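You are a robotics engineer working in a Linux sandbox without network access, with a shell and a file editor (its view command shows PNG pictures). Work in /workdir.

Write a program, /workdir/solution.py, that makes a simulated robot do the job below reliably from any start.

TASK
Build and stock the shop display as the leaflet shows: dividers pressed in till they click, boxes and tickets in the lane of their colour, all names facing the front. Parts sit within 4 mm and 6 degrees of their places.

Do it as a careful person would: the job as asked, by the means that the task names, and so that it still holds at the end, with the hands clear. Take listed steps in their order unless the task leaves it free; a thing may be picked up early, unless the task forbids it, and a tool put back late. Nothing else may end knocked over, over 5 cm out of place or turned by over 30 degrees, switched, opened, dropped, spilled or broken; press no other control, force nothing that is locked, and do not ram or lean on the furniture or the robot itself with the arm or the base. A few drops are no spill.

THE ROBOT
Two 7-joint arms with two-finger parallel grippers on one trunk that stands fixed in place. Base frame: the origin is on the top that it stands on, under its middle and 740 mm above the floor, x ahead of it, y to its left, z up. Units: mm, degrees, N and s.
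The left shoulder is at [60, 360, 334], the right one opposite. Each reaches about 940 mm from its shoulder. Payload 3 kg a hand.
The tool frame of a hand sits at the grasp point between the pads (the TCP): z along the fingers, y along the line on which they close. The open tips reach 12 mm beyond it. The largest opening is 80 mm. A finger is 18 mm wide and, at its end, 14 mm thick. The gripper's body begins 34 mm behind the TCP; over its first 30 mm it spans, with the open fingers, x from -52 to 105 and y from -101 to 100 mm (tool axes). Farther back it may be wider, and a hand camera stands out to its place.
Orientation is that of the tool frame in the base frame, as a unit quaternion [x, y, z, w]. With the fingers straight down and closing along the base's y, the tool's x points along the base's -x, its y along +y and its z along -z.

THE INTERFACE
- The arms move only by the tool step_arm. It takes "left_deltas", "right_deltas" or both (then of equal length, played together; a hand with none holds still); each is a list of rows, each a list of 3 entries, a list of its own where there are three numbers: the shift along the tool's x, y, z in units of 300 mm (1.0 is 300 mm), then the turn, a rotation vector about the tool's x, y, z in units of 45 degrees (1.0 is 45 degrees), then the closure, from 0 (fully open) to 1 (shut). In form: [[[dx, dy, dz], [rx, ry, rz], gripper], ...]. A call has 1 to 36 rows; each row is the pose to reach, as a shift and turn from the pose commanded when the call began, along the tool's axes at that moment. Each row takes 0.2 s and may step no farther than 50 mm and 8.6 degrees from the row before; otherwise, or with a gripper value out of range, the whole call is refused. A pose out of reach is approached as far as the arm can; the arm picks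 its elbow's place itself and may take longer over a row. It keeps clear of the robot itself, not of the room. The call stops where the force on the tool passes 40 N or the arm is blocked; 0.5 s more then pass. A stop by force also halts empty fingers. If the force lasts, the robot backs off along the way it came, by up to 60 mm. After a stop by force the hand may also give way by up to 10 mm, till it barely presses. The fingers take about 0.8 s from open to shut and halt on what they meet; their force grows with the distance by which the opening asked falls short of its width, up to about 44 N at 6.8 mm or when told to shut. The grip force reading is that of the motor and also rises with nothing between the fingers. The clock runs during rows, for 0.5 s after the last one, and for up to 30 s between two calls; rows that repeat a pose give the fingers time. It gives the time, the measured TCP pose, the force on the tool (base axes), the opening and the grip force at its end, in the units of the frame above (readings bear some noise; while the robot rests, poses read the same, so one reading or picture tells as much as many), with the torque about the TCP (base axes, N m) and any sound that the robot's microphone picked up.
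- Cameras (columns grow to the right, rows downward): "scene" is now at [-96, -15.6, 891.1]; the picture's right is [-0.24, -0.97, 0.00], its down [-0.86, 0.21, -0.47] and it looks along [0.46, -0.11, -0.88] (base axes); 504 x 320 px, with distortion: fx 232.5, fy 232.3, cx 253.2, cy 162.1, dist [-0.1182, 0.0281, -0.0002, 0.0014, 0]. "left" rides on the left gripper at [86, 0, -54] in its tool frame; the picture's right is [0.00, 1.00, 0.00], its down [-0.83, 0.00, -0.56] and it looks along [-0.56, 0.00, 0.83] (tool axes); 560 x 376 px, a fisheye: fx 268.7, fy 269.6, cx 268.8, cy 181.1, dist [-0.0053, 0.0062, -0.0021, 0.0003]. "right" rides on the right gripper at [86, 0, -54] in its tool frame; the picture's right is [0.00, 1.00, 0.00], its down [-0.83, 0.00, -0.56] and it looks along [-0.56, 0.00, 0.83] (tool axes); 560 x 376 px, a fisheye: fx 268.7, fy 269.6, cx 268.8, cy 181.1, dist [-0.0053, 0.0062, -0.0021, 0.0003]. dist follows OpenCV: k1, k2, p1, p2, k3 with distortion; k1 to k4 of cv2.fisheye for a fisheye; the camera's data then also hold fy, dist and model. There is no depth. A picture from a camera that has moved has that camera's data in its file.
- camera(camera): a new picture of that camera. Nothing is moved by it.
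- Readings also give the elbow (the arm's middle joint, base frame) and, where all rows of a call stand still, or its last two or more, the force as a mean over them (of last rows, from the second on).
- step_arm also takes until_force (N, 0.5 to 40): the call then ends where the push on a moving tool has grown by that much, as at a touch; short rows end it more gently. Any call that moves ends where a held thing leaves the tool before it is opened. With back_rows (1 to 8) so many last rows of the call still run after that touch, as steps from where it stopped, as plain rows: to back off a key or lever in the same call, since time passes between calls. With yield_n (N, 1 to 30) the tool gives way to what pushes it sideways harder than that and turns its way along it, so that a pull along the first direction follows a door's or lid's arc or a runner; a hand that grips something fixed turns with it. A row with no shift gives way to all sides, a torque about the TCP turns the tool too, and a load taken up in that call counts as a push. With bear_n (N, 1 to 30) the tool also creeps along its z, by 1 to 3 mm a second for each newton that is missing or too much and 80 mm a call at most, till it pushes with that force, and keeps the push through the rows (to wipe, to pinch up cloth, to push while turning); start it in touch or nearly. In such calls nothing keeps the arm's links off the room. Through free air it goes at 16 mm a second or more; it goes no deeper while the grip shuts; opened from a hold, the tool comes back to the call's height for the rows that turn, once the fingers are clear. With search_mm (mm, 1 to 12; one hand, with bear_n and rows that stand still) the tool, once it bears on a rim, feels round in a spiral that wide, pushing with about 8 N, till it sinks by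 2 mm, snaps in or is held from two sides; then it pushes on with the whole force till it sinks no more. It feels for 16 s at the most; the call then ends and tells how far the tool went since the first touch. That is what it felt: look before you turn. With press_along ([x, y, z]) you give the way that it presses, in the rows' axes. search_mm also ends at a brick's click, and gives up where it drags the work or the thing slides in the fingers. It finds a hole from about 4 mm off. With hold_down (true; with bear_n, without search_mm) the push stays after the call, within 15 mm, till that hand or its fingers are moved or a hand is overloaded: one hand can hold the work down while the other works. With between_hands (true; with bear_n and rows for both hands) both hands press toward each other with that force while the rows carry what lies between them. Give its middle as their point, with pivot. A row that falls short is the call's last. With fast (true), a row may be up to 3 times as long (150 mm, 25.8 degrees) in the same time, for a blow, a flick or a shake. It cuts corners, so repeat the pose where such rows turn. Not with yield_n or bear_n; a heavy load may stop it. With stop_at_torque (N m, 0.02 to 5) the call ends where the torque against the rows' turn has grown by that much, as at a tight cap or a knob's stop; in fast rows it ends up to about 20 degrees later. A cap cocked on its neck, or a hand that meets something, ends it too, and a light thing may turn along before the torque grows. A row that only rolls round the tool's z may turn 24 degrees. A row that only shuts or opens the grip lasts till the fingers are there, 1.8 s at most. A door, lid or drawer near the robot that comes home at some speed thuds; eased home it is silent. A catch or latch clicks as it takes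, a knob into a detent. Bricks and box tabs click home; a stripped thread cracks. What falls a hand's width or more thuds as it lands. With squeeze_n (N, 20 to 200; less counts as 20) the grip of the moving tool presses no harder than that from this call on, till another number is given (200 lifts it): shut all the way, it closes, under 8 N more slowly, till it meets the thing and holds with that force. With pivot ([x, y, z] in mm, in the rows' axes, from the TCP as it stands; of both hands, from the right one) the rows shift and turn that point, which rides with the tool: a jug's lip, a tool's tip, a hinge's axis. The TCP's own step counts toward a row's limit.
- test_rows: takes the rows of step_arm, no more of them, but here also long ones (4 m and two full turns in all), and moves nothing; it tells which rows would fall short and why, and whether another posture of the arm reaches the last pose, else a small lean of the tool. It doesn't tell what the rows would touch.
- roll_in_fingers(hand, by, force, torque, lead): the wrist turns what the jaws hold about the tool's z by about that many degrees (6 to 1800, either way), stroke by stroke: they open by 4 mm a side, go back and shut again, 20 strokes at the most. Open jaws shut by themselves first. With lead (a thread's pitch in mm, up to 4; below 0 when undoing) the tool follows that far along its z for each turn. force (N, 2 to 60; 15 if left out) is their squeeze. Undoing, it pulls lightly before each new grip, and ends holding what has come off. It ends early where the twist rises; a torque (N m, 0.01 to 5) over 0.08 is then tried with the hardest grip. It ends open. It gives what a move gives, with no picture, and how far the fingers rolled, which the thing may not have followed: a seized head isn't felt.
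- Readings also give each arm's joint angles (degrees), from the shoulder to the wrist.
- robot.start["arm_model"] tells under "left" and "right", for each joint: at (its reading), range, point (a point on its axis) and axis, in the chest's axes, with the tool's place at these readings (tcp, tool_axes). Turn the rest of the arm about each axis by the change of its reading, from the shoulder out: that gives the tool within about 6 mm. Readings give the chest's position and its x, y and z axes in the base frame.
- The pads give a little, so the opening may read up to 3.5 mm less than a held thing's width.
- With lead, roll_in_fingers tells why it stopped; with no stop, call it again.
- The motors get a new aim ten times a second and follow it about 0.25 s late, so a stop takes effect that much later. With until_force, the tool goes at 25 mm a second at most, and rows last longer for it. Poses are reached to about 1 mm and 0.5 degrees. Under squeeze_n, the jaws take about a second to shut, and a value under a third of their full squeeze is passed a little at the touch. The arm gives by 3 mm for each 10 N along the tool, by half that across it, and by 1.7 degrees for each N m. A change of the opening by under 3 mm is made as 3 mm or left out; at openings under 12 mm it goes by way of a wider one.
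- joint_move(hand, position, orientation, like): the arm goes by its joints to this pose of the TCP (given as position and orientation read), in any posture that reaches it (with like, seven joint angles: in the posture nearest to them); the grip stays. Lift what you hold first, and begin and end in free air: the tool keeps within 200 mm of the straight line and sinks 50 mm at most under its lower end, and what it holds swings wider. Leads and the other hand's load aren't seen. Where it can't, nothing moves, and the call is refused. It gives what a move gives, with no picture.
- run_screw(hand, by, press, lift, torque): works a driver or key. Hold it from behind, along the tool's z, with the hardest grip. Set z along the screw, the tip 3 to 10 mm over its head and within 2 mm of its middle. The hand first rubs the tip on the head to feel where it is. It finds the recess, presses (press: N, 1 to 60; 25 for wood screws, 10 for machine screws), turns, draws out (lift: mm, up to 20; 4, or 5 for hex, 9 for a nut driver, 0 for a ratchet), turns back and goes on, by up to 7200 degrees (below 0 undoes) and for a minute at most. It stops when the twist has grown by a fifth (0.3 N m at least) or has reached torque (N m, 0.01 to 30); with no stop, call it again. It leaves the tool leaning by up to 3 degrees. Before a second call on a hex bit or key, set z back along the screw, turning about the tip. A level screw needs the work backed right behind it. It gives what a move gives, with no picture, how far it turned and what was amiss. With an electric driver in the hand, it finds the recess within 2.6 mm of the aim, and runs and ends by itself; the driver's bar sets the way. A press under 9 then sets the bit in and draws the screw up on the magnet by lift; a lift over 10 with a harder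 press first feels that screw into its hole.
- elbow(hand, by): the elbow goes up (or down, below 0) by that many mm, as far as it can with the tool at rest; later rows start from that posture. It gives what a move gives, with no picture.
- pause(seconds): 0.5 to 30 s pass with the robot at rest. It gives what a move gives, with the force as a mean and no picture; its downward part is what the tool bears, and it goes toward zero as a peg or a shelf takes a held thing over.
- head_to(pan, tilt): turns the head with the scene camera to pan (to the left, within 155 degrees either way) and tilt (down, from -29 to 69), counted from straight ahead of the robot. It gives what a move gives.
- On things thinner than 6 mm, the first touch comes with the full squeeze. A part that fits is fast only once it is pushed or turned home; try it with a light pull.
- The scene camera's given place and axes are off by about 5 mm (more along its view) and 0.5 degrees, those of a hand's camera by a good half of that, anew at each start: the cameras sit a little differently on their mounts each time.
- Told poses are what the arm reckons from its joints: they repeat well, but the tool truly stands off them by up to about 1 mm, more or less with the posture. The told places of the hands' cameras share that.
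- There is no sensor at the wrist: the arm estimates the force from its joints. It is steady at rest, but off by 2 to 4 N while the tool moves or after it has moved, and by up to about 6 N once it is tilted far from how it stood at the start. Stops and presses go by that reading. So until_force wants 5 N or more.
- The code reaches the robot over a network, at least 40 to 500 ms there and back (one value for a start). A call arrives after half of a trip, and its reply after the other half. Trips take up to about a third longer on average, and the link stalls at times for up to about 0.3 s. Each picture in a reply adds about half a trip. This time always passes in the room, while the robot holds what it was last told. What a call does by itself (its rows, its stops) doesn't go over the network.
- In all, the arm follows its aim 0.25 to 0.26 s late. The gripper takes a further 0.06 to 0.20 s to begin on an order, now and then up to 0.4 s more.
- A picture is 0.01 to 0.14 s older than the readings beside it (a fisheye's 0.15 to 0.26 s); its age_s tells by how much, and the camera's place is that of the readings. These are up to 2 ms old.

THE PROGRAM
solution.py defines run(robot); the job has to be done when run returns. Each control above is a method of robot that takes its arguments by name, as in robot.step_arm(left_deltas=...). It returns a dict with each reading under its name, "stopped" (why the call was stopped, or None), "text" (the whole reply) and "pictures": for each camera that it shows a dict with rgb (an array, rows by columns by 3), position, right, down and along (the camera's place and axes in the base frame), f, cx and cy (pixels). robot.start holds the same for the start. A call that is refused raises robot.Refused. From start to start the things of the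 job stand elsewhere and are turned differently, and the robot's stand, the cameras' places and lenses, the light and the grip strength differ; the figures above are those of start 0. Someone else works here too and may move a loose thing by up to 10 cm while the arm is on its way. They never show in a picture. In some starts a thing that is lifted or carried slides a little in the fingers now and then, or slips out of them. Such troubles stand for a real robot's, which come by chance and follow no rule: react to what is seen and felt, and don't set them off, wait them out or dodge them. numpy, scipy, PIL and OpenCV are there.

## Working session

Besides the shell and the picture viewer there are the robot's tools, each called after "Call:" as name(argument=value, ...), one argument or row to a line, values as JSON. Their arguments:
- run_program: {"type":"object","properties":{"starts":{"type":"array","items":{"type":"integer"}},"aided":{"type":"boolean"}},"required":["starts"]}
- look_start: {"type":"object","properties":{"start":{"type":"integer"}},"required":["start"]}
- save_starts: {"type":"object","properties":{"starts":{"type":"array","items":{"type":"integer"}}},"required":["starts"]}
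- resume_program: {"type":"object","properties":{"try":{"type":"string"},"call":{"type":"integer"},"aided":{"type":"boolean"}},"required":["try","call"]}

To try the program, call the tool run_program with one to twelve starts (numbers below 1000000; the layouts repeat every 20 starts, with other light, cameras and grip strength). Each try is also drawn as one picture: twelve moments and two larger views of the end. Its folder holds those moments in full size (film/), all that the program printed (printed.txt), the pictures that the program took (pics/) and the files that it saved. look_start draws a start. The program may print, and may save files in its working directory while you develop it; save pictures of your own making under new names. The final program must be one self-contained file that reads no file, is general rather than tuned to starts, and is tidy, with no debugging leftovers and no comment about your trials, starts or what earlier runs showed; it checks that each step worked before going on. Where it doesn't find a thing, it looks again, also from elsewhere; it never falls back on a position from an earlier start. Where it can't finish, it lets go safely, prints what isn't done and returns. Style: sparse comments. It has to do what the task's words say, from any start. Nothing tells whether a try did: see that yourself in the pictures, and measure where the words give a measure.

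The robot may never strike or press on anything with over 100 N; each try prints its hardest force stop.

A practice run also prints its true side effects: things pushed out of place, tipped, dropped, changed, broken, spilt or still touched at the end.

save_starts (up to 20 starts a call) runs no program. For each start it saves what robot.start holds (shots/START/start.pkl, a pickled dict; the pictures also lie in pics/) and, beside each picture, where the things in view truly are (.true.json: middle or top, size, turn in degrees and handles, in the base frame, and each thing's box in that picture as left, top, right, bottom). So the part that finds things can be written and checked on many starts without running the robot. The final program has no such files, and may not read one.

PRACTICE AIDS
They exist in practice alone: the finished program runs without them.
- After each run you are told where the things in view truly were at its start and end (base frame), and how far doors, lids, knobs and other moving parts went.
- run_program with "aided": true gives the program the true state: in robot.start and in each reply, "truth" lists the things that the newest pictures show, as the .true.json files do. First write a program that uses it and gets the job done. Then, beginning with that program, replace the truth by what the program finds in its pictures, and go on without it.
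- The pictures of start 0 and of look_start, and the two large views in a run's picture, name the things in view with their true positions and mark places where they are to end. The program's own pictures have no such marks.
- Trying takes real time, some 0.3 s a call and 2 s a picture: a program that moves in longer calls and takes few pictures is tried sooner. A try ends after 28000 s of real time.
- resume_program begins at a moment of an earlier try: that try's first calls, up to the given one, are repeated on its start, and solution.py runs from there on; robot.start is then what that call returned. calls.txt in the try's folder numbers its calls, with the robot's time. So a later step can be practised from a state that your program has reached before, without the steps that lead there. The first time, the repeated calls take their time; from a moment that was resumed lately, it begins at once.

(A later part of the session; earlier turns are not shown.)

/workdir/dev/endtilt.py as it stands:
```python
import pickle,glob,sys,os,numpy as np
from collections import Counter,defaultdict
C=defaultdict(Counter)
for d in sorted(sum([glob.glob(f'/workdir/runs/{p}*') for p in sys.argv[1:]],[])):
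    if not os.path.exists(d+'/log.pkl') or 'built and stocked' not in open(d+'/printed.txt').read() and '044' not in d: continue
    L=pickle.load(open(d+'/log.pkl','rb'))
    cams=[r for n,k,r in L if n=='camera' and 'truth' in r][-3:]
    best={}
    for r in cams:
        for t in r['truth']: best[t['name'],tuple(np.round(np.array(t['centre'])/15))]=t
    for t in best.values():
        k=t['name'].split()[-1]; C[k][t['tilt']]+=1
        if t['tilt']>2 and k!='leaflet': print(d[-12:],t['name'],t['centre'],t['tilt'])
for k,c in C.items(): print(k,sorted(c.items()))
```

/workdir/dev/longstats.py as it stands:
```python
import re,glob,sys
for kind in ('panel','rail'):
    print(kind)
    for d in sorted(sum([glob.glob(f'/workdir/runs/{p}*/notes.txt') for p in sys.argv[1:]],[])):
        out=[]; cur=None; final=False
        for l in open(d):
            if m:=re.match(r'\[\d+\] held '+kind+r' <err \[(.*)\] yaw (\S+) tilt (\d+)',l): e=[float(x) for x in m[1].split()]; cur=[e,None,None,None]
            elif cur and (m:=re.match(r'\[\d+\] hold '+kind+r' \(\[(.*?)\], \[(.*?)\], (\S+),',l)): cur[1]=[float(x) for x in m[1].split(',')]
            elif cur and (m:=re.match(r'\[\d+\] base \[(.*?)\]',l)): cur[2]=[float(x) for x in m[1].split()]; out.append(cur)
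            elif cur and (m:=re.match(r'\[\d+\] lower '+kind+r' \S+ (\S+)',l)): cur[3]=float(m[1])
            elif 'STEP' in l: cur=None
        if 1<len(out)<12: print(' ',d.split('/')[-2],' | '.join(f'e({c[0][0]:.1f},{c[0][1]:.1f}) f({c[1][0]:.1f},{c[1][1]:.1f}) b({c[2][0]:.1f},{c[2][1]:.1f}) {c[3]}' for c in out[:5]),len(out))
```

```bash
cd /workdir && cat src/e_job.py | tail -c +28900
```

```text
one):
        if arm.force[2] > 4:
            arm.move(shifted(arm.aim, Z * min(arm.force[2] / 3.3 - 0.5, 8)), touching=True)
        arm.load.pose = arm.tool @ inv(arm.hold) if rest is None else rest
        gap, arm.load = 5.5 if arm.load.kind == 'ticket' else 10, None
        with suppress(Trouble):
            arm.grip(max(arm.width + gap, 14))
        arm.move(raised(arm.aim, 25), arm.outward(raised(arm.aim, 55)), step=15, touching=True)

    def slide(self, arm, target):
        """Slides the panel along its holder, upright; where a notch catches, it tries a little to one side."""
        start = arm.load.pose
        way = (target - start)[:3, 3] * (1, 1, 0)
        end, foot = shifted(arm.aim, way), carry(start, 7 * Z)
        origin = twist(np.r_[1.5 * Z, rotvec(pose(R=self.bench.base.pose[:3, :3]) @ inv(start))], foot) @ arm.aim
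        for side, yaw in ((0, 0), (2, 0), (-2, 0), (0, 1), (0, -1), (4, 0), (-4, 0), (1.5, 1.5), (-1.5, -1.5), (0, 0)):
            line = shifted(origin, side * start[:3, 0]) @ pose(R=rot(origin[2, :3] * yaw))
            done = (arm.tool - line)[:3, 3] @ unit(way)
            arm.move(shifted(line, unit(way) * max(done - 5, 0)), touching=True)
            if not arm.move(shifted(line, way), until_force=9, touching=True):
                arm.move(end, touching=True)
                return self.let_go(arm)
            note('slide caught', side, arm.tool[:3, 3])
        self.let_go(arm)
        raise Trouble('the panel does not slide')

    def confirm(self, thing, goal, views=None):
        """Checks that a part sits at its goal; before saying no, it looks more closely."""
        seen, others = thing.at(goal), self.bench.others(thing)
        if thing.kind != 'ticket':
            views = views or [self.look(self.active)]
            seen = refit(thing, goal, views, others)
            note('confirm', str(thing), seen.middle - thing.at(goal).middle, rotvec(seen.pose @ inv(goal)), round(seen.quality, 2), round(seen.seen), truth(seen))
            if seen.quality < 0.35 or not seen.sits_at(goal):
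                seen = refit(thing, goal, views + self.study(thing), others)
                note('closer', str(thing), seen.middle - thing.at(goal).middle, rotvec(seen.pose @ inv(goal)), round(seen.quality, 2), round(seen.seen), truth(seen))
        elif (T := self.in_pocket(thing.colour, goal)) is not None:
            seen.pose, seen.quality, thing.studied = T, 1, True
        thing.placed = seen.quality >= 0.35 and seen.sits_at(goal)
        thing.pose = goal if thing.placed else seen.pose
        if seen.quality < 0.35:
            self.bench.things.remove(thing)
        if not thing.placed:
            raise Misfit(f'the {thing} does not sit right')

    def advance(self, plan, kind, goal):
        """Carries out a plan; True if that puts a part in its place."""
        arm, thing = plan[-1].arm, plan[-1].thing
        self.approach(plan[0])
        if not plan[0].grip.width:
            self.sweep(plan[0])
            return False
        self.grasp(plan[0])
        plan[0].arm.origin = thing.pose if thing.upright or thing.flat else None
        if thing.kind != kind:
            self.slide(arm, plan[0].target)
            return False
        for giving, taking in pairwise(plan):
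            self.hand_over(giving, taking)
        self.put(arm, plan[-1].target, plan[-1].final)
        if plan[-1].final:
            self.confirm(thing, goal)
        else:
            thing.handled = False
        return plan[-1].final

    def complete(self, stage):
        """Does the steps of a stage. One that gives trouble waits till the others have made room."""
        failures, tries, doubts = Counter(), Counter(), {step: Counter() for step in stage}
        while steps := [step for step in stage if step not in self.done]:
            step = min(steps, key=lambda s: failures[s] + 2 * all(not t.upright for t in self.bench.loose(*s[:2])))
            kind, colour, place = step
            goal, plan, self.planner.doubts = self.bench.base.pose @ pose(place), [], doubts[step]
            tries[step] += 1
            if failures[step] >= 7 or tries[step] > 14:
                raise Trouble(f'too many attempts with the {Thing(kind, None, colour)} failed')
            note('STEP', step, tries[step])
            try:
                things = self.find(kind, colour, goal)
                home = next((t for t in things if t.sits_at(goal) and kind != 'divider'), None)
                if home:
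                    home.pose = goal
                    if kind == 'ticket':
                        self.straighten(goal)
                    home.placed = True
                else:
                    plan = self.next_plan(things, goal)
                if home or self.advance(plan, kind, goal):
                    self.done.append(step)
            except Trouble as trouble:
                note('TROUBLE', trouble)
                print(f'Trouble with the {Thing(kind, None, colour)}: {trouble}.')
                failures[step] += 1 if plan else 2
                for move in plan:
                    doubts[step][move.arm, move.grip] += 1 if isinstance(trouble, Blocked) else 0.5
                with suppress(Trouble):
                    self.empty_hand()
                if isinstance(trouble, Misfit):
                    with suppress(Trouble):
                        self.track_base(self.active)
                suspects = [move.thing for move in plan] + self.bench.loose(kind, colour) + [self.bench.base]
                with suppress(Trouble):
                    self.look_around(suspects[0].middle)

    def inspect(self):
        """Looks the display over, and strikes off the steps whose parts have been knocked out of place since."""
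        bench, arm = self.bench, self.active
        views = self.tour(arm, [(bench.base.middle + 25 * Z, -arm.side * yaw, 60, 190) for yaw in (0, 90, 180)])
        note('inspect')
        for step in [step for step in self.done if step[0] in PRINT]:
            goal = bench.base.pose @ pose(step[2])
            thing = min(bench.things, key=lambda t: np.linalg.norm((t.pose - goal)[:3, 3]))
            try:
                self.confirm(thing, goal, views)
            except Misfit as trouble:
                print(f'On inspection, {trouble}.')
                self.done.remove(step)

    def empty_hand(self):
        """Sets down what is still held, back in its place or on a bare spot, and lifts the hand."""
        arm, thing = self.active, self.active.load
        arm.play([arm.aim], touching=True)
        if thing and arm.holds() and arm.origin is not None:
            with suppress(Trouble):
                self.put(arm, arm.origin, False)
        if arm.load and arm.holds():
            self.set_down(arm)
        if arm.load:
            thing.pose, arm.load = arm.tool @ inv(arm.hold), None
            self.bench.things.remove(thing)
        arm.move(arm.outward(raised(arm.aim, 50)), step=15, touching=True)

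    def set_down(self, arm):
        thing, bench = arm.load, self.bench
        rest = laid_flat(thing.at(pose(R=DOWN) @ inv(arm.hold) if arm.origin is None else arm.origin))
        stance = shifted(rest.pose, -rest.middle * (1, 1, 0) - Z * rest.heights[0])
        for spot in bench.spots(thing, arm.tool[:3, 3], (35, 12)):
            tool = spot @ stance @ arm.hold
            if arm.reaches(tool) and bench.hand_room(thing, tool, round(arm.width) + 10) > 0:
                with suppress(Trouble):
                    self.bring(arm, shifted(spot @ stance, 40 * Z))
                break
        if arm.holds():
            arm.move(at_height(arm.aim, 12), until_force=7, touching=True)
            self.let_go(arm)


def run(robot):
    job = Job(robot)
    try:
        job.get_ready()
        for _ in range(3):
            for stage in STAGES:
                job.complete(stage)
            job.inspect()
            if not job.undone():
                break
    except Trouble as trouble:
        print(f'Stopped: {trouble}.')
    print(f'Not done: {", ".join(job.undone())}.' if job.undone() else 'The display is built and stocked.')
    if job.active:
        with suppress(Trouble):
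            job.swing(job.active, job.active.home)
```

```bash
cd /workdir && cat src/d_plan.py
```

```text
# ---------------------------------------------------------------- planning

class Grip:
    """A way to hold a part: the tool's pose in the part's frame, and the width between the pads.

    The part is let go `drop` above its seat; the fingers go `sink` deeper than planned, down to the table.
    """

    def __init__(self, point, closing, approach, width, cost, drop=0.0, sink=0.0):
        self.pose = pose(point, np.c_[np.cross(closing, approach), closing, approach])
        self.width, self.cost, self.drop, self.sink = width, cost, drop, sink


def grips(axis, width, points, tilts, cost=0.0, lead=0.0, back=0.0, up=Z):
    """Grips that close along an axis, best first. A lead toward the camera brings a long part's end into view."""
    return [Grip(point + lead * np.cross(up, flip * axis) + back * rot(axis * tilt) @ up, flip * axis,
                 rot(axis * tilt) @ -up, width, cost + min(0.5 * i + 0.3 * j, 3))
            for i, point in enumerate(points) for j, tilt in enumerate(tilts) for flip in (1, -1)]


def pinches(axis, width, points, down, tilt=0.0):
    """Grips across the edges of a part that lies flat; the points lie in its lower face."""
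    approach = rot(axis * tilt) @ down
    tip = 14 * approach - 9 * np.sign(tilt) * np.cross(axis, approach)
    return [Grip(point - tip, flip * axis, approach, round(width), ROUGH + 0.3 * i + abs(tilt) / 10, sink=2.3)
            for i, point in enumerate(np.array(points, float)) for flip in (1, -1)]


def body_room(shape, grip):
    body = Shape(hand(0).prisms[:len(BODY)])
    return body.distance(carry(inv(grip.pose), shape.at)).min()


@lru_cache(None)
def can_share(first, second, room=3.5):
    """Whether two hands have room on one part, as they come, shut and go."""
    return 55 < angle(first.pose[:3, 2], second.pose[:3, 2]) < 125 and all(
        hand(a.width + gap).distance(carry(inv(a.pose) @ backed(b.pose, back), hand(b.width + gap).at)).min() > room
        for gap, back in ((16, 0), (0, 0), (16, 25), (16, 50)) for a, b in ((first, second), (second, first)))


# A grip that costs this much only serves to bring a part to where it can be taken better.
ROUGH = 6
TILTS = (0, 15, -15, 30, -30, 45, -45, 60, -60)
ROUND = (90, -90, 68, -68, 112, -112, 45, -45, 135, -135, 158, -158)
RAIL_POINTS = (54, -54, 68, -68, 42, -42, 14, -14, 0)
ASKEW = (15, 26, 36, 45)
CIRCLE = (0, 22, -22) + ROUND + (180,)
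GRIPS = {
    'divider': (grips(Y, 4, [(24, 0, 53)], (30, 20, 40, 10, 50, 0, -15, -30))
                + grips(Y, 4, [(-27, 0, 30), (-27, 0, 10)], ROUND, ROUGH)
                + grips(Y, 4, [(28, 0, 52), (0, 0, 42), (-27, 0, 32), (27, 0, 11)], CIRCLE, ROUGH + 2, back=5)
                + [g for s, tilt in product((1, -1), (0, 18, -18, 34, -34))
                   for x, width in (((-27, 45), (-10, 51), (-46, 25), (46, 38.5)) if tilt else
                                    ((-27, 48), (-10, 54), (-52, 25), (52, 38.5)))
                   for g in pinches(Z, width, [(x, 2 * s, width / 2)], s * Y, tilt)]),
    'rail': (grips(X, 4, [(0, 0, 36.5)], TILTS[:5], lead=9) + grips(X, 4, [(0, 0, 33)], TILTS[:7], 2)
             + grips(X, 4, [(0, 54, 33), (0, -54, 33), (0, 75, 33), (0, -75, 33)], TILTS[:7], ROUGH)
             + pinches(Z, 34, [(2, y, 17) for y in RAIL_POINTS], X)
             + pinches(rot(19.3 * Y) @ Z, 36, [(-7.6, y, 18.4) for y in RAIL_POINTS], rot(19.3 * Y) @ -X)),
    'panel': ([g for g in grips(X, 4, [(0, 0, 145)], TILTS[:5], lead=10) if g.pose[2, 0] > -0.1]
              + grips(X, 4, [(0, y, z) for z in (143, 22) for y in (0, 78, -78)], CIRCLE, ROUGH)),
    'box': (grips(X, 26, [(0, 0, 63)], TILTS) + grips(Y, 46, [(0, 0, 63)], TILTS, 1.5)
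            + [g for axis, width in ((X, 26), (Y, 46))
               for g in grips(axis, width, [(0, 0, 22), (0, 0, 12), (0, 0, 34)], ROUND, ROUGH, back=5)]),
    'ticket': (grips(Y, 40, [(0, 0, 34)], TILTS + (52, -52), ROUGH)
               + grips(Y, 40, [(0, 0, 8)], ROUND, ROUGH + 2, back=7)
               + grips(Y, 40, [(0, 0, 31), (0, 0, 19)], ROUND[:8], ROUGH + 3, back=8)
               + grips(Z, 38, [(0, 12, 19), (0, -12, 19)], ROUND[:10], ROUGH + 4, back=8, up=Y)
               + grips(X, 3, [(0, 0, 19)], CIRCLE, ROUGH + 4, back=18)
               + [g for s in (1, -1) for g in pinches(Y, 40, [(1.5 * s, 0, 19), (1.5 * s, 0, 11)], s * X)
                  + pinches(Z, 38, [(1.5 * s, 0, 19)], s * X)])}
# In its pocket a ticket leaves room for the fingertips only at its top: it drops the last bit.
GRIPS['ticket'] += [Grip((x, 0, 32) + 12 * rot(Y * tilt) @ Z, flip * Y, rot(Y * tilt) @ -Z, 40, cost - flip, 7.5)
                    for x, tilt, cost in ((-1.5, -14, 1.5), (-1.5, -20, 1.7), (-1.5, -30, 2), (-3.5, -8, 2.5))
                    for flip in (1, -1)]
GRIPS = {kind: [g for g in some if body_room(SHAPES[kind], g) > 0] for kind, some in GRIPS.items()}
HOVER = {'divider': 50, 'rail': 45, 'panel': 75, 'box': 62, 'ticket': 36}


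@dataclass(eq=False)
class Move:
    """One hand's share of a carry: how it holds the thing, from where and to where.

    The hand may take a slanting plate with its pads `askew` by some degrees; they square it up as it rises.
    """
    arm: Arm
    thing: Thing
    grip: Grip
    opening: float
    cost: float
    start: np.ndarray = None
    target: np.ndarray = None
    final: bool = False
    handed: bool = False
    askew: float = 0.0

    def taking(self, T):
        return T @ self.grip.pose @ pose(R=rot(X * self.askew))


def straddles(move, opening):
    """Whether the open hand comes down round the thing without touching it."""
    tools = [inv(move.start) @ raised(move.taking(move.start), height) for height in (0, 8, 16, 24)]
    return all(min(move.thing.shape.distance(carry(T, hand(opening).at)).min(),
                   hand(opening).distance(carry(inv(T), move.thing.shape.at)).min()) > 1.5 for T in tools)


class Bench:
    """What is known about the table."""

    def __init__(self, arms):
        self.base, self.things, self.holders, self.furniture, self.barred = None, [], [], [], []
        self.fixed = [Thing('pole', np.eye(4))] + [
            Thing('column', pose(arm.shoulder * (1, 1, 0), rot(X * 90))) for arm in arms]
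        self.phantoms, self.touched = [], set()
        self.cells = grid(np.arange(-160, 161, 4.0), np.arange(-440, 441, 4.0), [0])
        self.bare = np.zeros(len(self.cells))

    def lay_out(self, T):
        self.base, self.furniture = Thing('base', T), [Thing('furniture', T), Thing('board', T)]

    def move_base(self, change):
        for thing in [self.base] + [t for t in self.things if t.placed]:
            thing.pose = change @ thing.pose

    def others(self, *things):
        return [t for t in [self.base] + self.things if t not in things]

    def loose(self, kind, colour):
        return [t for t in self.things if (t.kind, t.colour) == (kind, colour) and not t.placed]

    def missing(self, kind, colour):
        return KIT[kind, colour] - sum((t.kind, t.colour) == (kind, colour) for t in self.things)

    def note_bare(self, view):
        uv = view.project(carry(self.base.pose, self.cells))
        self.bare = np.maximum(self.bare, sample(cv2.erode(view.likeness('wood') * view.open, None), uv))

    def note_holder(self, thing):
        """A thin part that is found standing square on the board stands in a holder."""
        kind, base = thing.kind + ' holder', self.base.pose
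        if (kind in SHAPES and not thing.handled and thing.upright and thing.pose[2, 3] < BOARD + 4
                and abs(skew(thing.pose, base)) < 10):
            if thing.kind == 'ticket':
                thing.pose = twist(np.r_[0, 0, 0, -skew(thing.pose, base) * Z], thing.middle) @ thing.pose
            place = pose(at_height(thing.pose, BOARD)[:3, 3], base[:3, :3])
            known = [h for h in self.holders if np.linalg.norm(h.pose - place) < 30 or h.kind == kind == 'panel holder']
            if not known:
                self.holders.append(Thing(kind, place))
            elif thing.kind != 'panel':
                known[0].pose = place

    def room(self, shape, T, without=()):
        """The distance from a shape at T to everything else, up to 25 mm."""
        points, back = carry(T, shape.at), inv(T)
        room = min(25, points[:, 2].min() + 1)
        for thing in self.fixed + self.furniture + self.barred + self.holders + self.others(*without):
            if thing.shape.distance(carry(inv(thing.pose) @ T, shape.middle)) > shape.radius + 25:
                continue
            for body, at in ((thing.shape, carry(inv(thing.pose), points)),
                             (shape, carry(back @ thing.pose, thing.shape.at))):
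                near = at[((at > body.lo - 25) & (at < body.hi + 25)).all(1)]
                if len(near):
                    room = min(room, body.distance(near).min())
        return room

    def hand_room(self, thing, tool, opening):
        """The room for a hand that comes down on the thing."""
        room = 25
        for height in (0, 20, 50, 90):
            room = min(room, self.room(hand(opening), raised(tool, height), [thing]))
            if room < 0:
                break
        return room

    def paths(self, arm, start, goal, opening, load=None, hold=None):
        """Ways up, across at the lowest safe height, and down. Where it is tight, the hand turns in the open."""
        def room(T):
            free = self.room(hand(round(opening / 4) * 4 + 4), T, [load])
            return min(free, self.room(load.shape, T @ inv(hold), [load])) if load else free

        def clear(poses, margin, ease):
            way = (T for A, B in pairwise(poses) for T in arm.line(A, B, 25))
            tight = min(margin, ends)
            return all(room(T) > (tight if np.linalg.norm(places - T[:2, 3], axis=1).min() < ease else margin)
                       for T in way)

        low, high = sorted((start[2, 3], goal[2, 3]))
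        ends, places = min(room(start), room(goal)) - 1.5, np.array([start[:2, 3], goal[:2, 3]])
        over, under = np.arange(high, max(high, 340) + 1, 15), np.arange(low, high - 20, 20)
        detours = [[pose((self.base.middle[0] + 40, y, 0), T[:3, :3]) for T, y in zip((start, goal), ys)]
                   for ys in ((), [places[:, 1].mean()] * 2, places[:, 1])]
        # A load may slide down in the fingers, so it first gets more room below.
        tiers = [(12, 0, 18)] * bool(load) + [(12, 0, 0), (4, 0, 0), (4, 80, 0)]
        for (margin, ease, sag), via, heights in product(tiers, detours, (over, under)):
            for height in heights:
                corners = [at_height(T, height) for T in (start, *via, goal)]
                across = [arm.outward(T) for T in corners[:1] + [
                    T for A, B in pairwise(corners) for T in arm.line(A, B, 70, 30)]]
                if (all(clear([shifted(T, -Z * dip) for T in across], margin, ease) for dip in {0, sag})
                        and clear([start, across[0]], margin, np.inf) and clear([across[-1], goal], margin, np.inf)):
                    yield across[:1] + across + across[-1:] + [goal, goal]
                    break

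    def vantage(self, arm, target, yaw, down, distance):
        """A pose from which the hand's camera sees the target, as near to the wished one as can be."""
        changes = grid([0, 20, -20, 45, -45, 90, -90], [0, 10, -10, 20, -20], [0, 40, 80, -30])
        screens = [t for t in self.things if t.kind == 'panel' and t.distance(target) > 10]
        for turn, dip, back in sorted(changes, key=lambda c: np.abs(c) @ (1, 1.5, 0.5)):
            T = aimed(target, yaw + turn, down + dip, distance + back)
            sight = np.linspace(target, (T @ MOUNT)[:3, 3], 60)
            if (arm.reaches(T) and arm.stretch(T) > 228 and self.room(hand(80), T) > 15
                    and (distance > 200 or all(t.distance(sight).min() > 3 for t in screens))):
                return T
        return None

    def spots(self, thing, near, margins):
        """Bare places on the board for a thing to stand in, with each margin in turn, nearest first."""
        taken = self.cells[self.bare < 0.5]
        places = [pose((x, y, 0), rot(Z * yaw))
                  for x, y, yaw in grid(range(-100, 101, 25), range(-330, 331, 30), range(0, 360, 30))]
        places.sort(key=lambda T: np.linalg.norm(carry(self.base.pose, T[:3, 3]) - near))
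        for margin, T in product(margins, places):
            if not (np.abs(carry(inv(T), taken)[:, :2]) < thing.shape.hi[:2] + margin).all(1).any():
                T = self.base.pose @ T
                if all(self.room(thing.shape, shifted(T, Z * z), [thing]) > 8 for z in (10, 45, 80, 115)):
                    yield T

    def stands(self, thing):
        """Where the thing can stand upright to be taken anew, nearest first."""
        if thing.kind in ('box', 'rail'):
            return self.spots(thing, thing.middle, [12])
        free = [h.pose for h in self.holders if h.kind == thing.kind + ' holder'
                and all(np.linalg.norm((t.pose - h.pose)[:3, 3]) > 15 for t in self.others(thing))]
        return [T @ pose(R=rot(Z * yaw)) for T in sorted(free, key=lambda T: np.linalg.norm(T[:3, 3] - thing.middle))
                for yaw in (0, 180)]


class Planner:
    """A plan is a list of moves. Between two of them the thing changes hands, or stands somewhere for a new grip."""

    def __init__(self, bench, arms):
        self.bench, self.arms = bench, arms
        self.doubts, self.swept = Counter(), []

    def effort(self, arm, grip, T):
        return grip.cost / 2 + self.doubts[arm, grip] + arm.strain(T @ grip.pose)

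    def takes(self, arm, thing, grip, start, rough):
        """The move with which the arm can take the thing from the start, if it can."""
        slant = np.degrees(np.arcsin(np.clip((start @ grip.pose)[2, 1], -1, 1)))
        for askew in [0] + [a for a in ASKEW if rough and grip.width < 5 and a < abs(slant) < a + 35]:
            move = Move(arm, thing, grip, 0, 0, start, askew=askew * np.sign(slant))
            tool, width = move.taking(start), grip.width + askew // 2
            if abs(tool[2, 1]) < 0.75 and arm.reaches(tool) and arm.reaches(arm.outward(raised(tool, 50))):
                room, opening = max((min(self.bench.hand_room(thing, tool, width + 2 * gap), gap - 2), width + 2 * gap)
                                    for gap in (10, 5))
                if room > 1.5 and (not (askew or grip.sink) or straddles(move, opening)):
                    cost = self.effort(arm, grip, start) - 0.5 * room + 3 * abs(tool[2, 1]) + askew / 10
                    return replace(move, opening=opening, cost=cost)
        return None

    def leaves(self, arm, thing, grip, goal, final):
        """The move with which the arm can leave the thing at the goal, if it can."""
        target = shifted(goal, Z * grip.drop * final)
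        tool = target @ grip.pose
        blind = thing.kind == 'ticket' and thing.plain < 0.25 and grip.pose[0, 0] > 0
        fitting = (grip.cost < ROUGH and not blind if final else not grip.sink) and self.doubts[arm, grip] < 2
        if fitting and arm.reaches(tool) and arm.reaches(raised(tool, HOVER[thing.kind])):
            room = self.bench.hand_room(thing, tool, grip.width + 10)
            if room > (0.8 if final else 3):
                cost = self.effort(arm, grip, goal) - 0.4 * min(room, 5)
                return Move(arm, thing, grip, grip.width + 16, cost, target=target, final=final)
        return None

    def beginnings(self, thing, start, rough):
        moves = (self.takes(arm, thing, grip, start, rough) for arm in self.arms for grip in GRIPS[thing.kind]
                 if (rough or grip.cost < ROUGH) and self.doubts[arm, grip] < 2)
        return list(filter(None, moves))

    def endings(self, thing, goal, final):
        moves = (self.leaves(arm, thing, grip, goal, final) for arm in self.arms for grip in GRIPS[thing.kind])
        return list(filter(None, moves))

    def direct(self, beginnings, goal, final):
        """Plans in which one hand carries the thing to the goal, best first."""
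        pairs = ((a, self.leaves(a.arm, a.thing, a.grip, goal, final)) for a in beginnings)
        moves = [replace(a, target=b.target, final=final, cost=a.cost + b.cost) for a, b in pairs if b]
        return ([move] for move in sorted(moves, key=lambda move: move.cost))

    def passing(self, beginnings, goal, final):
        """Plans in which one hand takes the thing and gives it to the other, best first."""
        endings = self.endings(beginnings[0].thing, goal, final) if beginnings else []
        for a, b in sorted(product(beginnings, endings), key=lambda pair: pair[0].cost + pair[1].cost):
            if a.arm is not b.arm and can_share(a.grip, b.grip):
                for T in islice(self.meetings(a, b), 2):
                    yield [replace(a, target=T, handed=True), replace(b, start=T)]

    def relaying(self, beginnings, goal, final):
        """Plans in which the thing goes to the other hand and back."""
        for a in sorted(beginnings, key=lambda move: move.cost)[:6]:
            other = next(arm for arm in self.arms if arm is not a.arm)
            spans = (Move(other, a.thing, grip, grip.width + 16, self.doubts[other, grip] + grip.cost / 2)
                     for grip in GRIPS[a.thing.kind] if not grip.sink and can_share(a.grip, grip, 5))
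            spans = [replace(b, start=T) for b in islice(spans, 24) for T in islice(self.meetings(a, b), 1)]
            for b, c in islice(self.passing(spans, goal, final), 4):
                yield [replace(a, target=b.start, handed=True), b, c]

    def meetings(self, giving, taking):
        """Poses in the air in which both hands can hold the thing, each leaning to its own side."""
        thing, holds = giving.thing, {move.arm: move.grip for move in (giving, taking)}
        left, right = (holds[arm].pose for arm in self.arms)
        up, across = -unit(left[:3, 2] + right[:3, 2]), unit(right[:3, 2] - left[:3, 2])
        turned = pose(R=np.array([np.cross(across, up), across, up])) @ pose(-(left + right)[:3, 3] / 2)
        middle = self.bench.base.middle[1]
        sides = sorted((190, 0, -190), key=lambda y: abs(middle + y - thing.middle[1]))
        for z, y, yaw in grid([130, 180, 230, 280], sides, [0, 30, -30]):
            T = pose((390, middle + y, z), rot(Z * yaw)) @ turned
            tools = [(arm, backed(T @ grip.pose, back)) for arm, grip in holds.items() for back in (0, 70)]
            if (all(arm.reaches(tool) and arm.roll(tool) < 130 for arm, tool in tools)
                    and all(self.bench.room(hand(64), tool, [thing]) > 20 for _, tool in tools)
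                    and self.bench.room(thing.shape, T, [thing]) > 20):
                yield T

    def routes(self, thing, start, goal, way, stops):
        """Plans that begin in that way and stand the thing down so many times before the goal."""
        beginnings = self.beginnings(thing, start, stops > 0 or way != self.direct)
        if not stops:
            yield from way(beginnings, goal, True)
            return
        for stand in islice(self.bench.stands(thing), 60 if beginnings else 0):
            firsts = list(islice(way(beginnings, stand, False), 2))
            for rest in islice(self.routes(thing, stand, goal, self.direct, stops - 1), 2 if firsts else 0):
                yield from (first + rest for first in firsts)

    def by_sliding(self, thing, *route):
        """Slides of the panel along its holder that make room for such a route, best first."""
        moves = []
        for panel in [t for t in self.bench.loose('panel', 'panel') if t.upright and t.distance(thing.middle) < 190]:
            start, beginnings = panel.pose, self.beginnings(panel, panel.pose, False)
            holder = next((h.pose for h in self.bench.holders if h.kind == 'panel holder'), start)
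            for shift in (0, 50, -50, 75, -75, 100, -100, 115, 130):
                target = shifted(start, holder[:3, 1] * (shift - (start - holder)[:3, 3] @ holder[:3, 1]))
                if np.linalg.norm(target - start) < 20 or self.bench.room(PANEL, shifted(target, Z * 20), [panel]) < 3:
                    continue
                panel.pose = target
                after = next(self.routes(thing, thing.pose, *route), None)
                panel.pose = start
                for move, in islice(self.direct(beginnings, target, False), 2 if after else 0):
                    moves.append(replace(move, cost=sum(m.cost for m in after) + abs(shift) / 200))
        return ([move] for move in sorted(moves, key=lambda move: move.cost))

    def prospect(self, thing, T, goal):
        """How well the thing could be taken on from lying at T; 1 or more if there is a plan."""
        beginnings = self.beginnings(thing, T, True)
        return min(len(beginnings) / 8, 0.9) + any(self.passing(beginnings, goal, True))

    def by_sweeping(self, thing, goal):
        """Pushes with the shut fingertips that leave the thing lying where it can be taken better, best first."""
        options = []
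        for bearing, length in grid(range(0, 360, 20), (20, 45, 75, 105)):
            way = rot(Z * bearing) @ X * length
            rub = max(2 - self.bench.room(thing.shape, shifted(thing.pose, way * t + 3 * Z), [thing])
                      for t in np.linspace(0.15, 1, 8))
            if rub < 4.5:
                after = laid_flat(thing.at(shifted(thing.pose, way)), True).pose
                tried = sum(np.linalg.norm(at - thing.middle) < 10 and angle(old, way) < 45 for at, old in self.swept)
                cost = length / 300 + max(rub, 0) / 4 + 2 * tried - self.prospect(thing, after, goal)
                options.append((cost, bearing, way))
        for _, bearing, way in sorted(options, key=lambda option: option[0]):
            yield from islice(self.pushes(thing, bearing, way), 2)

    def pushes(self, thing, bearing, way):
        """The moves with which shut fingertips can push the thing along that way."""
        (low, high), turns = thing.heights, (0, 180, 90, 270, 45, 135, 225, 315)
        edges = carry(thing.pose, thing.shape.at)
        for level, tilt, turn, arm in product((1, 8, 16), (0, 25, -25), turns, self.arms):
            R = hand_turn(bearing + turn, tilt)
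            middle = pose(np.r_[thing.middle[:2], low + level] - fingertip(R, -Z), R)
            if low + level < high - 1.5 and arm.reaches(middle):
                behind = (shifted(middle, -back * unit(way)) for back in np.arange(thing.shape.radius + 25, 0, -2))
                touch = next((T for T in behind if hand(0).distance(carry(inv(T), edges)).min() < 1), None)
                if touch is None:
                    continue
                tools = [shifted(touch, t * way - 6 * unit(way) * (t == 0)) for t in np.linspace(0, 1, 6)]
                if all(arm.reaches(T) and self.bench.hand_room(thing, T, 0) > 1.5 for T in tools):
                    point, closing, approach = (inv(thing.pose) @ tools[0])[:3, [3, 1, 2]].T
                    yield [Move(arm, thing, Grip(point, closing, approach, 0, 0), 0, 0, thing.pose,
                                shifted(thing.pose, way + 6 * unit(way)))]

    def plans(self, things, goal):
        """Ways to bring one of the things to the goal, the simplest first.

        A fallen divider comes before the others, since each one in the base leaves less room for the hand.
        """
        kind = things[0].kind
        fallen = [thing for thing in things if not thing.upright]
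        ways = [*product((self.direct, self.passing), range(3 if kind == 'ticket' else 2)), (self.relaying, 0)]
        for group, (way, stops) in product((fallen * (kind == 'divider'), things), ways):
            for thing in group:
                yield from islice(self.routes(thing, thing.pose, goal, way, stops), 16)
            if kind != 'panel' and group is things:
                yield from self.by_sliding(things[0], goal, way, stops)
        for thing in fallen:
            yield from islice(self.by_sweeping(thing, goal), 30)
```

```bash
cd /workdir && cat src/c_arm.py; cat dev/lib.py
```

```text
# ---------------------------------------------------------------- arms

UPPER_ARM, FOREARM, FLANGE = 327, 393, 207


class Arm:
    def __init__(self, robot, name):
        self.robot, self.name = robot, name
        self.side = 1 if name == 'left' else -1
        self.shoulder = np.array([60.0, 360 * self.side, 334])
        self.home = self.aloft(135 if name == 'left' else 0)
        self.limit = -215 if name == 'left' else -360
        self.mount_error, self.wood, self.base = np.eye(4), None, None
        self.load, self.hold, self.width, self.origin = None, None, 0, None
        self.heard = ''
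        self.read(robot.start)
        self.aim = self.tool
        self.asked = min(self.opening, 80.0)

    def read(self, reply):
        name = self.name
        self.tool = pose(reply[name + '_position'], Rotation.from_quat(reply[name + '_orientation']).as_matrix())
        self.force = np.array(reply[name + '_contact_force'])
        self.opening, self.sag = reply[name + '_grip_width'], abs(reply[name + '_joint angles'][2])
        self.heard += ' '.join(line for line in reply['text'].split('\n') if line.startswith('heard'))

    def bearing(self, T):
        x, y, _ = backed(T, FLANGE)[:3, 3] - self.shoulder
        return np.degrees(np.arctan2(y, x))

    def split(self, T):
        """The tool's lean, its turn, and the turn's distance from the middle of the wrist's range."""
        axis = cross(-Z, T[:3, 2])
        lean = unit(axis) * np.degrees(np.arctan2(np.linalg.norm(axis), -T[2, 2]))
        middle = self.bearing(T) - 45 * self.side
        off = (heading(rot(-lean) @ T[:3, :3]) - middle + 180) % 360 - 180
        return lean, middle + off, off

    def stretch(self, T):
        flange = backed(T, FLANGE)[:3, 3] - self.shoulder
        out = unit(flange * (1, 1, 0))
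        return np.linalg.norm(flange - 88 * unit(out - (out @ T[:3, 2]) * T[:3, 2]))

    def roll(self, T):
        """How far the last joint is from the middle of its range, with the elbow straight up."""
        flange = backed(T, FLANGE)[:3, 3] - self.shoulder
        hinge = unit(cross(Z, flange))
        for _ in range(3):
            wrist = flange - 88 * cross(T[:3, 2], hinge)
            far = np.clip(np.linalg.norm(wrist), 100, 715)
            dip = 12 + np.degrees(np.arccos((far ** 2 + FOREARM ** 2 - UPPER_ARM ** 2) / (2 * far * FOREARM)))
            hinge = unit(cross(rot(dip * unit(cross(Z, wrist))) @ wrist, T[:3, 2]))
        rough = self.split(T)[2]
        roll = np.degrees(np.arctan2(-hinge @ T[:3, 0], hinge @ T[:3, 1])) + 45 * self.side
        return max(abs(rough), abs(rough + (roll - rough + 180) % 360 - 180))

    def reaches(self, T):
        return (T[2, 2] < -0.25 and T[1, 3] * self.side > self.limit and 220 < self.stretch(T) < 705
                and self.roll(T) < 155)

    def strain(self, T):
        """Grows toward the end of the wrist's range, with the reach, and near the other arm's column."""
        apart = np.linalg.norm((backed(T, FLANGE)[:3, 3] - self.shoulder * (1, -1, 1))[:2])
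        return max(0, self.roll(T) - 125) / 20 + self.stretch(T) / 400 + max(0, 215 - apart) / 10

    def outward(self, T):
        """The pose, moved away from the shoulder if the elbow cannot fold that far."""
        for _ in range(30):
            if self.stretch(T) > 220:
                break
            T = shifted(T, 6 * unit((T[:3, 3] - self.shoulder) * (1, 1, 0)))
        return T

    def aloft(self, bearing, off=0.0):
        """An upright pose at the shoulder's height, in that direction from it."""
        return pose(self.shoulder + rot(Z * bearing) @ (430, 0, -14), hand_turn(bearing - 45 * self.side + off))

    def above(self, T):
        """The pose aloft that is nearest to T and clear of the wall."""
        bearing = np.clip(self.bearing(T), -60 if self.side > 0 else -20, 60)
        return self.aloft(bearing, np.clip(self.split(T)[2], -140, 140))

    def line(self, A, B, step=35.0, turn=7.5):
        (lean0, yaw0, _), (lean1, yaw1, _) = self.split(A), self.split(B)
        d = B[:3, 3] - A[:3, 3]
        n = int(np.ceil(max(1, np.linalg.norm(d) / step,
                            np.hypot(np.linalg.norm(lean1 - lean0), yaw1 - yaw0) / turn)))
        return [pose(A[:3, 3] + d * t, rot(lean0 + (lean1 - lean0) * t) @ hand_turn(yaw0 + (yaw1 - yaw0) * t))
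                for t in np.arange(1, n + 1) / n]

    def through(self, goals, step=35.0, turn=7.5):
        return [T for A, B in pairwise([self.aim, *goals]) for T in self.line(A, B, step, turn)]

    def rows(self, path):
        back, rows, turn = inv(self.aim), [], np.zeros(3)
        for D in (back @ T for T in path):
            v = rotvec(D)
            turn = min(v, v - 360 * unit(v), key=lambda w: np.linalg.norm(w - turn))
            rows.append([list(D[:3, 3] / 300), list(turn / 45), float(1 - self.asked / 80)])
        return {self.name + '_deltas': rows}

    def manages(self, goals):
        """Asks the robot whether the arm gets through these poses."""
        path = self.through(goals, 200, 45)
        try:
            return 'short' not in self.robot.test_rows(**self.rows(path))['text']
        except self.robot.Refused:
            return False

    def play(self, path, touching=False, **options):
        """Runs through the poses; True if the guard on the force ended the move."""
        while path:
            back = inv(self.aim)
            n = next((k for k, T in enumerate(path[:36]) if np.linalg.norm(rotvec(back @ T)) > 165), 36)
            part, path = path[:n], path[n:]
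            try:
                reply = self.robot.step_arm(**self.rows(part), **options)
            except self.robot.Refused as refusal:
                raise Blocked(str(refusal)) from None
            self.read(reply)
            start, self.aim = self.aim, part[-1]
            miss = self.tool[:3, 3] - self.aim[:3, 3]
            lean = rotvec(self.tool @ inv(self.aim))
            if reply['stopped']:
                self.aim = self.tool
                if 'until_force' in options and 'the force on the tool' in reply['stopped']:
                    return True
                raise (Blocked if 'blocked' in reply['stopped'] else Trouble)(reply['stopped'].split(';')[0])
            if touching:
                if 'out of reach' in reply['text']:
                    self.aim = self.tool
                    break
                continue
            if np.linalg.norm(miss) > 5 or np.linalg.norm(lean) > 3:
                self.aim = self.tool
                raise Blocked(f'the {self.name} arm fell short')
            # Rows count from the commanded pose, which is only known through the readings.
            gain = min(1.0, 0.4 + np.linalg.norm(self.aim[:3, 3] - start[:3, 3]) / 300)
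            self.aim = pose(self.aim[:3, 3] + gain * miss, rot(0.3 * lean) @ self.aim[:3, :3])
        return False

    def move(self, *goals, step=35.0, **options):
        return self.play(self.through([T for goal in goals for T in (goal, goal)], step), **options)

    def swing(self, T):
        """Goes by the joints, into the posture with the elbow straight up."""
        if abs(self.bearing(T) - self.bearing(self.aim)) > 105:
            self.swing(self.aloft((self.bearing(T) + self.bearing(self.aim)) / 2))
        like = [-self.side * self.bearing(T), 0, 0, 140, 0, 45, self.side * self.split(T)[2] - 45]
        for _ in range(3):
            with suppress(self.robot.Refused):
                reply = self.robot.joint_move(hand=self.name, position=list(T[:3, 3]), like=like,
                                              orientation=list(Rotation.from_matrix(T[:3, :3]).as_quat()))
                break
        else:
            raise Blocked(f'the {self.name} arm cannot swing round')
        self.read(reply)
        self.aim = self.tool if reply['stopped'] else T
        if reply['stopped']:
            raise Blocked(reply['stopped'].split(';')[0])

    def grip(self, opening, **options):
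        self.asked = opening
        self.play([self.aim] * 2, touching=True, **options)

    def holds(self):
        return self.opening > max(self.width - 4, 1.5)

    def look(self):
        return View(self.robot.camera(camera=self.name)['pictures'][self.name], self)
import glob, pickle, sys, time
import numpy as np, cv2
for _f in sorted(glob.glob('/workdir/src/[a-y]_*.py')):
    exec(compile(open(_f).read(), _f, 'exec'), globals())
np.set_printoptions(precision=2, suppress=True, linewidth=160)
def loadlog(d):
    L = pickle.load(open(d + '/log.pkl', 'rb'))
    for n, k, r in L[1:]:
        for p in r['pictures'].values(): p['rgb'] = cv2.imdecode(p['rgb'], 1)
    return L
class FakeRobot:
    Refused = RuntimeError
    def __init__(s, L): s.start = L[0][2]
def views_of(L, arms=None):
    arms = arms or {n: Arm(FakeRobot(L), n) for n in ('left', 'right')}
    out = {'left': [], 'right': [], 'scene': []}
    for i, (n, k, r) in enumerate(L[1:], 1):
        if 'left_position' in r:
            for a in arms.values(): a.read(r)
        if n == 'camera':
            c = k['camera']; v = View(r['pictures'][c], arms.get(c)); v.call = i; out[c].append(v)
    return arms, out
KIND = {'rail': 'rail', 'panel': 'panel', 'box': 'box', 'ticket': 'ticket', 'divider': 'divider'}
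def truths(r):
    out = []
    for t in r['truth']:
        k = t['name'].split()[-1]
        if k not in KIND: continue
        S = dict(rail=RAIL, panel=PANEL, box=BOX, ticket=TICKET, divider=DIVIDER)[k]
        R = rot(Z * (t['yaw'] + 90))
        out.append((k, t['name'].split()[0] if k in ('box', 'ticket') else k, S, pose(np.array(t['centre']) - R @ S.middle, R), t))
    return out
def true_base(r):
    t = [t for t in r['truth'] if t['name'] == 'teal price ticket'][0]['centre']
    return pose((t[0] + 100, t[1] - 260, 9.))
def save(name, ims, cols=1):
    h = max(i.shape[0] for i in ims); w = max(i.shape[1] for i in ims)
    W = np.zeros((h * ((len(ims) + cols - 1) // cols), w * cols, 3), np.uint8)
    for k, i in enumerate(ims):
        if i.ndim == 2: i = np.dstack([i] * 3)
        W[h * (k // cols):h * (k // cols) + i.shape[0], w * (k % cols):w * (k % cols) + i.shape[1]] = i
    cv2.imwrite(name, W[..., ::-1])
def overlay(v, items, sc=3, gamma=1., pad=15, crop=True):
    im = cv2.resize((255 * (v.rgb / 255.) ** gamma).astype(np.uint8), None, fx=sc, fy=sc, interpolation=cv2.INTER_CUBIC)
    Q = []
    for S, T in items:
        eye = carry(inv(T), v.camera()[:3, 3]); k = ~S.hides(eye, S.at)
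        q = np.round((v.project(carry(T, S.at[k])) + .5) * sc - .5).astype(int)
        q = q[(q[:, 0] >= 0) & (q[:, 1] >= 0) & (q[:, 0] < im.shape[1]) & (q[:, 1] < im.shape[0])]
        im[q[:, 1], q[:, 0]] = (255, 255, 0); Q.append(q)
    Q = np.concatenate(Q)
    if crop and len(Q):
        lo = np.maximum(Q.min(0) - pad * sc, 0); hi = Q.max(0) + pad * sc; im = im[lo[1]:hi[1], lo[0]:hi[0]]
    return np.ascontiguousarray(im[::-1, ::-1] if v.arm else im)
SURVEYS = sorted(glob.glob('/workdir/runs/008_*') + glob.glob('/workdir/runs/009_*'))
def note(*a): print(*a)
def truth(t): return ''
def restore(run, k):
    src = open('/workdir/src/zz_dev.py').read(); a = src.index('def _restore'); g = dict(globals(), _pickle=pickle)
    exec(src[a:src.index('_install, _ready')], g)
    L = [pickle.load(open(f'/workdir/runs/{run}/log.pkl', 'rb'))[0]]
    if 'arm_model' not in L[0][2]: L = [(0, 0, pickle.load(open('/workdir/shots/0/start.pkl', 'rb')))]
    job = Job(FakeRobot(L)); g['_restore'](job, [x for x in pickle.load(open(f'/workdir/runs/{run}/snaps.pkl', 'rb')) if x[0] == k][0][2])
    return job
from types import SimpleNamespace
def cases(who, runs=None):
    for f in sorted(glob.glob('/workdir/dev/data/*.pkl')):
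        run = f.split('/')[-1][:-4]
        if runs and not any(r in run for r in runs): continue
        L = pickle.load(open(f'/workdir/runs/{run}/log.pkl', 'rb'))
        for c in pickle.load(open(f, 'rb')):
            if c['who'] != who: continue
            mk = lambda t: Thing(t[0], t[1], t[2], FRAMED_RAIL if t[3] else None)
            def view(call, st):
                p = dict(L[call][2]['pictures'][st['name']]); p['rgb'] = cv2.imdecode(p['rgb'], 1); return View(p, SimpleNamespace(**st))
            th = mk(c['thing']); tr = [x for x in L[c['views'][-1][0]][2].get('truth', []) if x['name'].endswith(th.kind)]
            tr = min(tr, key=lambda x: np.linalg.norm(th.middle - x['centre'])) if tr else None
            yield SimpleNamespace(run=run, call=c['call'], thing=th, others=[mk(o) for o in c['others']], hold=c['hold'], truth=tr,
                                  get=lambda c=c, view=view: [view(*v) for v in c['views']])
STEPS = [s for st in STAGES for s in st]
def snap(run, call):
    tags = [x[0] for x in pickle.load(open(f'/workdir/runs/{run}/snaps.pkl', 'rb')) if isinstance(x[0], int) and x[0] <= call]
    return restore(run, tags[-1])
def blockers(b, shape, T, without=()):
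    out = []
    for t in b.fixed + b.furniture + b.holders + b.others(*without):
        d = min(t.distance(carry(T, shape.at)).min(), shape.distance(carry(inv(T) @ t.pose, t.shape.at)).min())
        if d < 3: out.append(f'{t}:{d:.0f}')
    z = carry(T, shape.at)[:, 2].min()
    return out + [f'table:{z:.0f}'] * bool(z < 2)
def why(job, t, only=lambda g: True):
    for n, g in enumerate(GRIPS[t.kind]):
        tool = t.pose @ g.pose
        if abs(tool[2, 1]) < .75 and tool[2, 2] < -.25 and only(g):
            print(n, g.pose[:3, 3].round(), 'w', g.width, 'lean', round(angle(tool[:3, 2], -Z)), ''.join(a.name[0] for a in job.arms if a.reaches(tool)), blockers(job.bench, hand(g.width + 10), tool, [t]))
def view_at(job, L, c):
    name = L[c][1]['camera']; a = getattr(job, name); a.read(next(L[i][2] for i in range(c, -1, -1) if 'left_position' in L[i][2]))
    p = dict(L[c][2]['pictures'][name]); p['rgb'] = cv2.imdecode(p['rgb'], 1); return View(p, a)
def rawlog(run): return pickle.load(open(f'/workdir/runs/{run}/log.pkl', 'rb'))
_restore0 = restore
def restore(run, k):
    job = _restore0(run, k)
    for t in job.bench.things: t.plain = max(t.plain, 0.0)
    return job
```

```bash
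cd /workdir && cat runs/050_start267/printed.txt | head -30; grep -n "TROUBLE\|STEP\|hop\|aside\|NOT STR" runs/050_start267/notes.txt | cut -c1-180
```

```text
Trouble with the rail: stopped in row 14 (right hand): the force on the tool passed its limit at 40 N (the readings are from after the stop).
Trouble with the rail: stopped in row 17 (right hand): the force on the tool passed its limit at 40 N (the readings are from after the stop).
The display is built and stocked.
5:[60] STEP ('divider', 'divider', (0, 81.0, 9)) 1
14:[77] STEP ('divider', 'divider', (0, 27.0, 9)) 1
23:[97] STEP ('divider', 'divider', (0, -27.0, 9)) 1
32:[117] STEP ('divider', 'divider', (0, -81.0, 9)) 1
41:[137] STEP ('rail', 'rail', (-42, 0, 9)) 1
46:[155] STEP ('rail', 'rail', (-42, 0, 9)) 2
49:[161] TROUBLE stopped in row 14 (right hand): the force on the tool passed its limit at 40 N (the readings are from after the stop)
51:[175] STEP ('rail', 'rail', (-42, 0, 9)) 3
54:[184] TROUBLE stopped in row 17 (right hand): the force on the tool passed its limit at 40 N (the readings are from after the stop)
56:[195] STEP ('rail', 'rail', (-42, 0, 9)) 4
64:[213] STEP ('rail', 'rail', (-42, 0, 9)) 5
75:[231] STEP ('box', 'purple', (-23, -54.0, 21)) 1
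84:[253] STEP ('box', 'orange', (-23, 0.0, 21)) 1
93:[275] STEP ('box', 'teal', (-23, 54.0, 21)) 1
102:[292] STEP ('box', 'purple', (20.3, -54.0, 44.5)) 1
111:[309] STEP ('box', 'orange', (20.3, 0.0, 44.5)) 1
120:[331] STEP ('box', 'teal', (20.3, 54.0, 44.5)) 1
129:[353] STEP ('panel', 'panel', (42, 0, 9)) 1
139:[385] STEP ('ticket', 'orange', (-45.7, 0.0, 13)) 1
148:[417] STEP ('ticket', 'teal', (-45.7, 54.0, 13)) 1
155:[441] STEP ('ticket', 'teal', (-45.7, 54.0, 13)) 2
164:[476] STEP ('ticket', 'purple', (-45.7, -54.0, 13)) 1
187:[518] STEP ('ticket', 'purple', (-45.7, -54.0, 13)) 2
```

```bash
cd /workdir && cat runs/050_start247/printed.txt | head -30; grep -n "TROUBLE\|STEP\|hop\|aside\|NOT STR" runs/050_start247/notes.txt | cut -c1-180; python dev/longstats.py 050; python dev/endtilt.py 050
```

```text
Trouble with the purple ticket: stopped in row 20 (left hand): the held thing left the tool.
Trouble with the purple ticket: stopped in row 17 (right hand): the held thing left the tool.
Trouble with the purple ticket: no hand can get at it.
Trouble with the purple ticket: no hand can get at it.
Trouble with the purple ticket: no hand can get at it.
Stopped: too many attempts with the purple ticket failed.
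Not done: purple ticket.
5:[60] STEP ('divider', 'divider', (0, 81.0, 9)) 1
14:[77] STEP ('divider', 'divider', (0, 27.0, 9)) 1
23:[97] STEP ('divider', 'divider', (0, -27.0, 9)) 1
32:[117] STEP ('divider', 'divider', (0, -81.0, 9)) 1
41:[137] STEP ('rail', 'rail', (-42, 0, 9)) 1
45:[153] STEP ('rail', 'rail', (-42, 0, 9)) 2
53:[174] STEP ('rail', 'rail', (-42, 0, 9)) 3
69:[197] STEP ('box', 'purple', (-23, -54.0, 21)) 1
78:[219] STEP ('box', 'orange', (-23, 0.0, 21)) 1
87:[241] STEP ('box', 'teal', (-23, 54.0, 21)) 1
97:[278] STEP ('box', 'purple', (20.3, -54.0, 44.5)) 1
106:[295] STEP ('box', 'orange', (20.3, 0.0, 44.5)) 1
115:[317] STEP ('box', 'teal', (20.3, 54.0, 44.5)) 1
124:[339] STEP ('panel', 'panel', (42, 0, 9)) 1
134:[369] STEP ('ticket', 'orange', (-45.7, 0.0, 13)) 1
143:[401] STEP ('ticket', 'teal', (-45.7, 54.0, 13)) 1
150:[425] STEP ('ticket', 'teal', (-45.7, 54.0, 13)) 2
159:[460] STEP ('ticket', 'purple', (-45.7, -54.0, 13)) 1
170:[488] STEP ('ticket', 'purple', (-45.7, -54.0, 13)) 2
187:[516] TROUBLE stopped in row 20 (left hand): the held thing left the tool
189:[527] STEP ('ticket', 'purple', (-45.7, -54.0, 13)) 3
196:[566] TROUBLE stopped in row 17 (right hand): the held thing left the tool
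198:[580] STEP ('ticket', 'purple', (-45.7, -54.0, 13)) 4
202:[605] TROUBLE no hand can get at it
204:[617] STEP ('ticket', 'purple', (-45.7, -54.0, 13)) 5
205:[617] TROUBLE no hand can get at it
207:[629] STEP ('ticket', 'purple', (-45.7, -54.0, 13)) 6
208:[629] TROUBLE no hand can get at it
panel
rail
  050_start247 e(0.3,1.9) f(0.9,-1.3) b(-0.0,-0.3) 18.5 | e(1.3,0.3) f(-0.4,-0.8) b(-0.1,-0.0) 2.8 2
050_start233 teal price ticket [307.0, -36.0, 41.0] 3
050_start233 orange price ticket [307.0, -91.0, 41.0] 4
050_start233 purple price ticket [307.0, -144.0, 41.0] 4
050_start240 orange price ticket [257.0, -40.0, 41.0] 3
050_start240 purple price ticket [257.0, -94.0, 41.0] 4
050_start267 orange price ticket [257.0, -140.0, 41.0] 4
050_start267 purple price ticket [257.0, -194.0, 41.0] 4
rail [(0, 2), (2, 3)]
panel [(0, 3), (1, 2)]
box [(0, 30)]
ticket [(0, 6), (2, 2), (3, 2), (4, 5)]
divider [(0, 20)]
base [(0, 5)]
```

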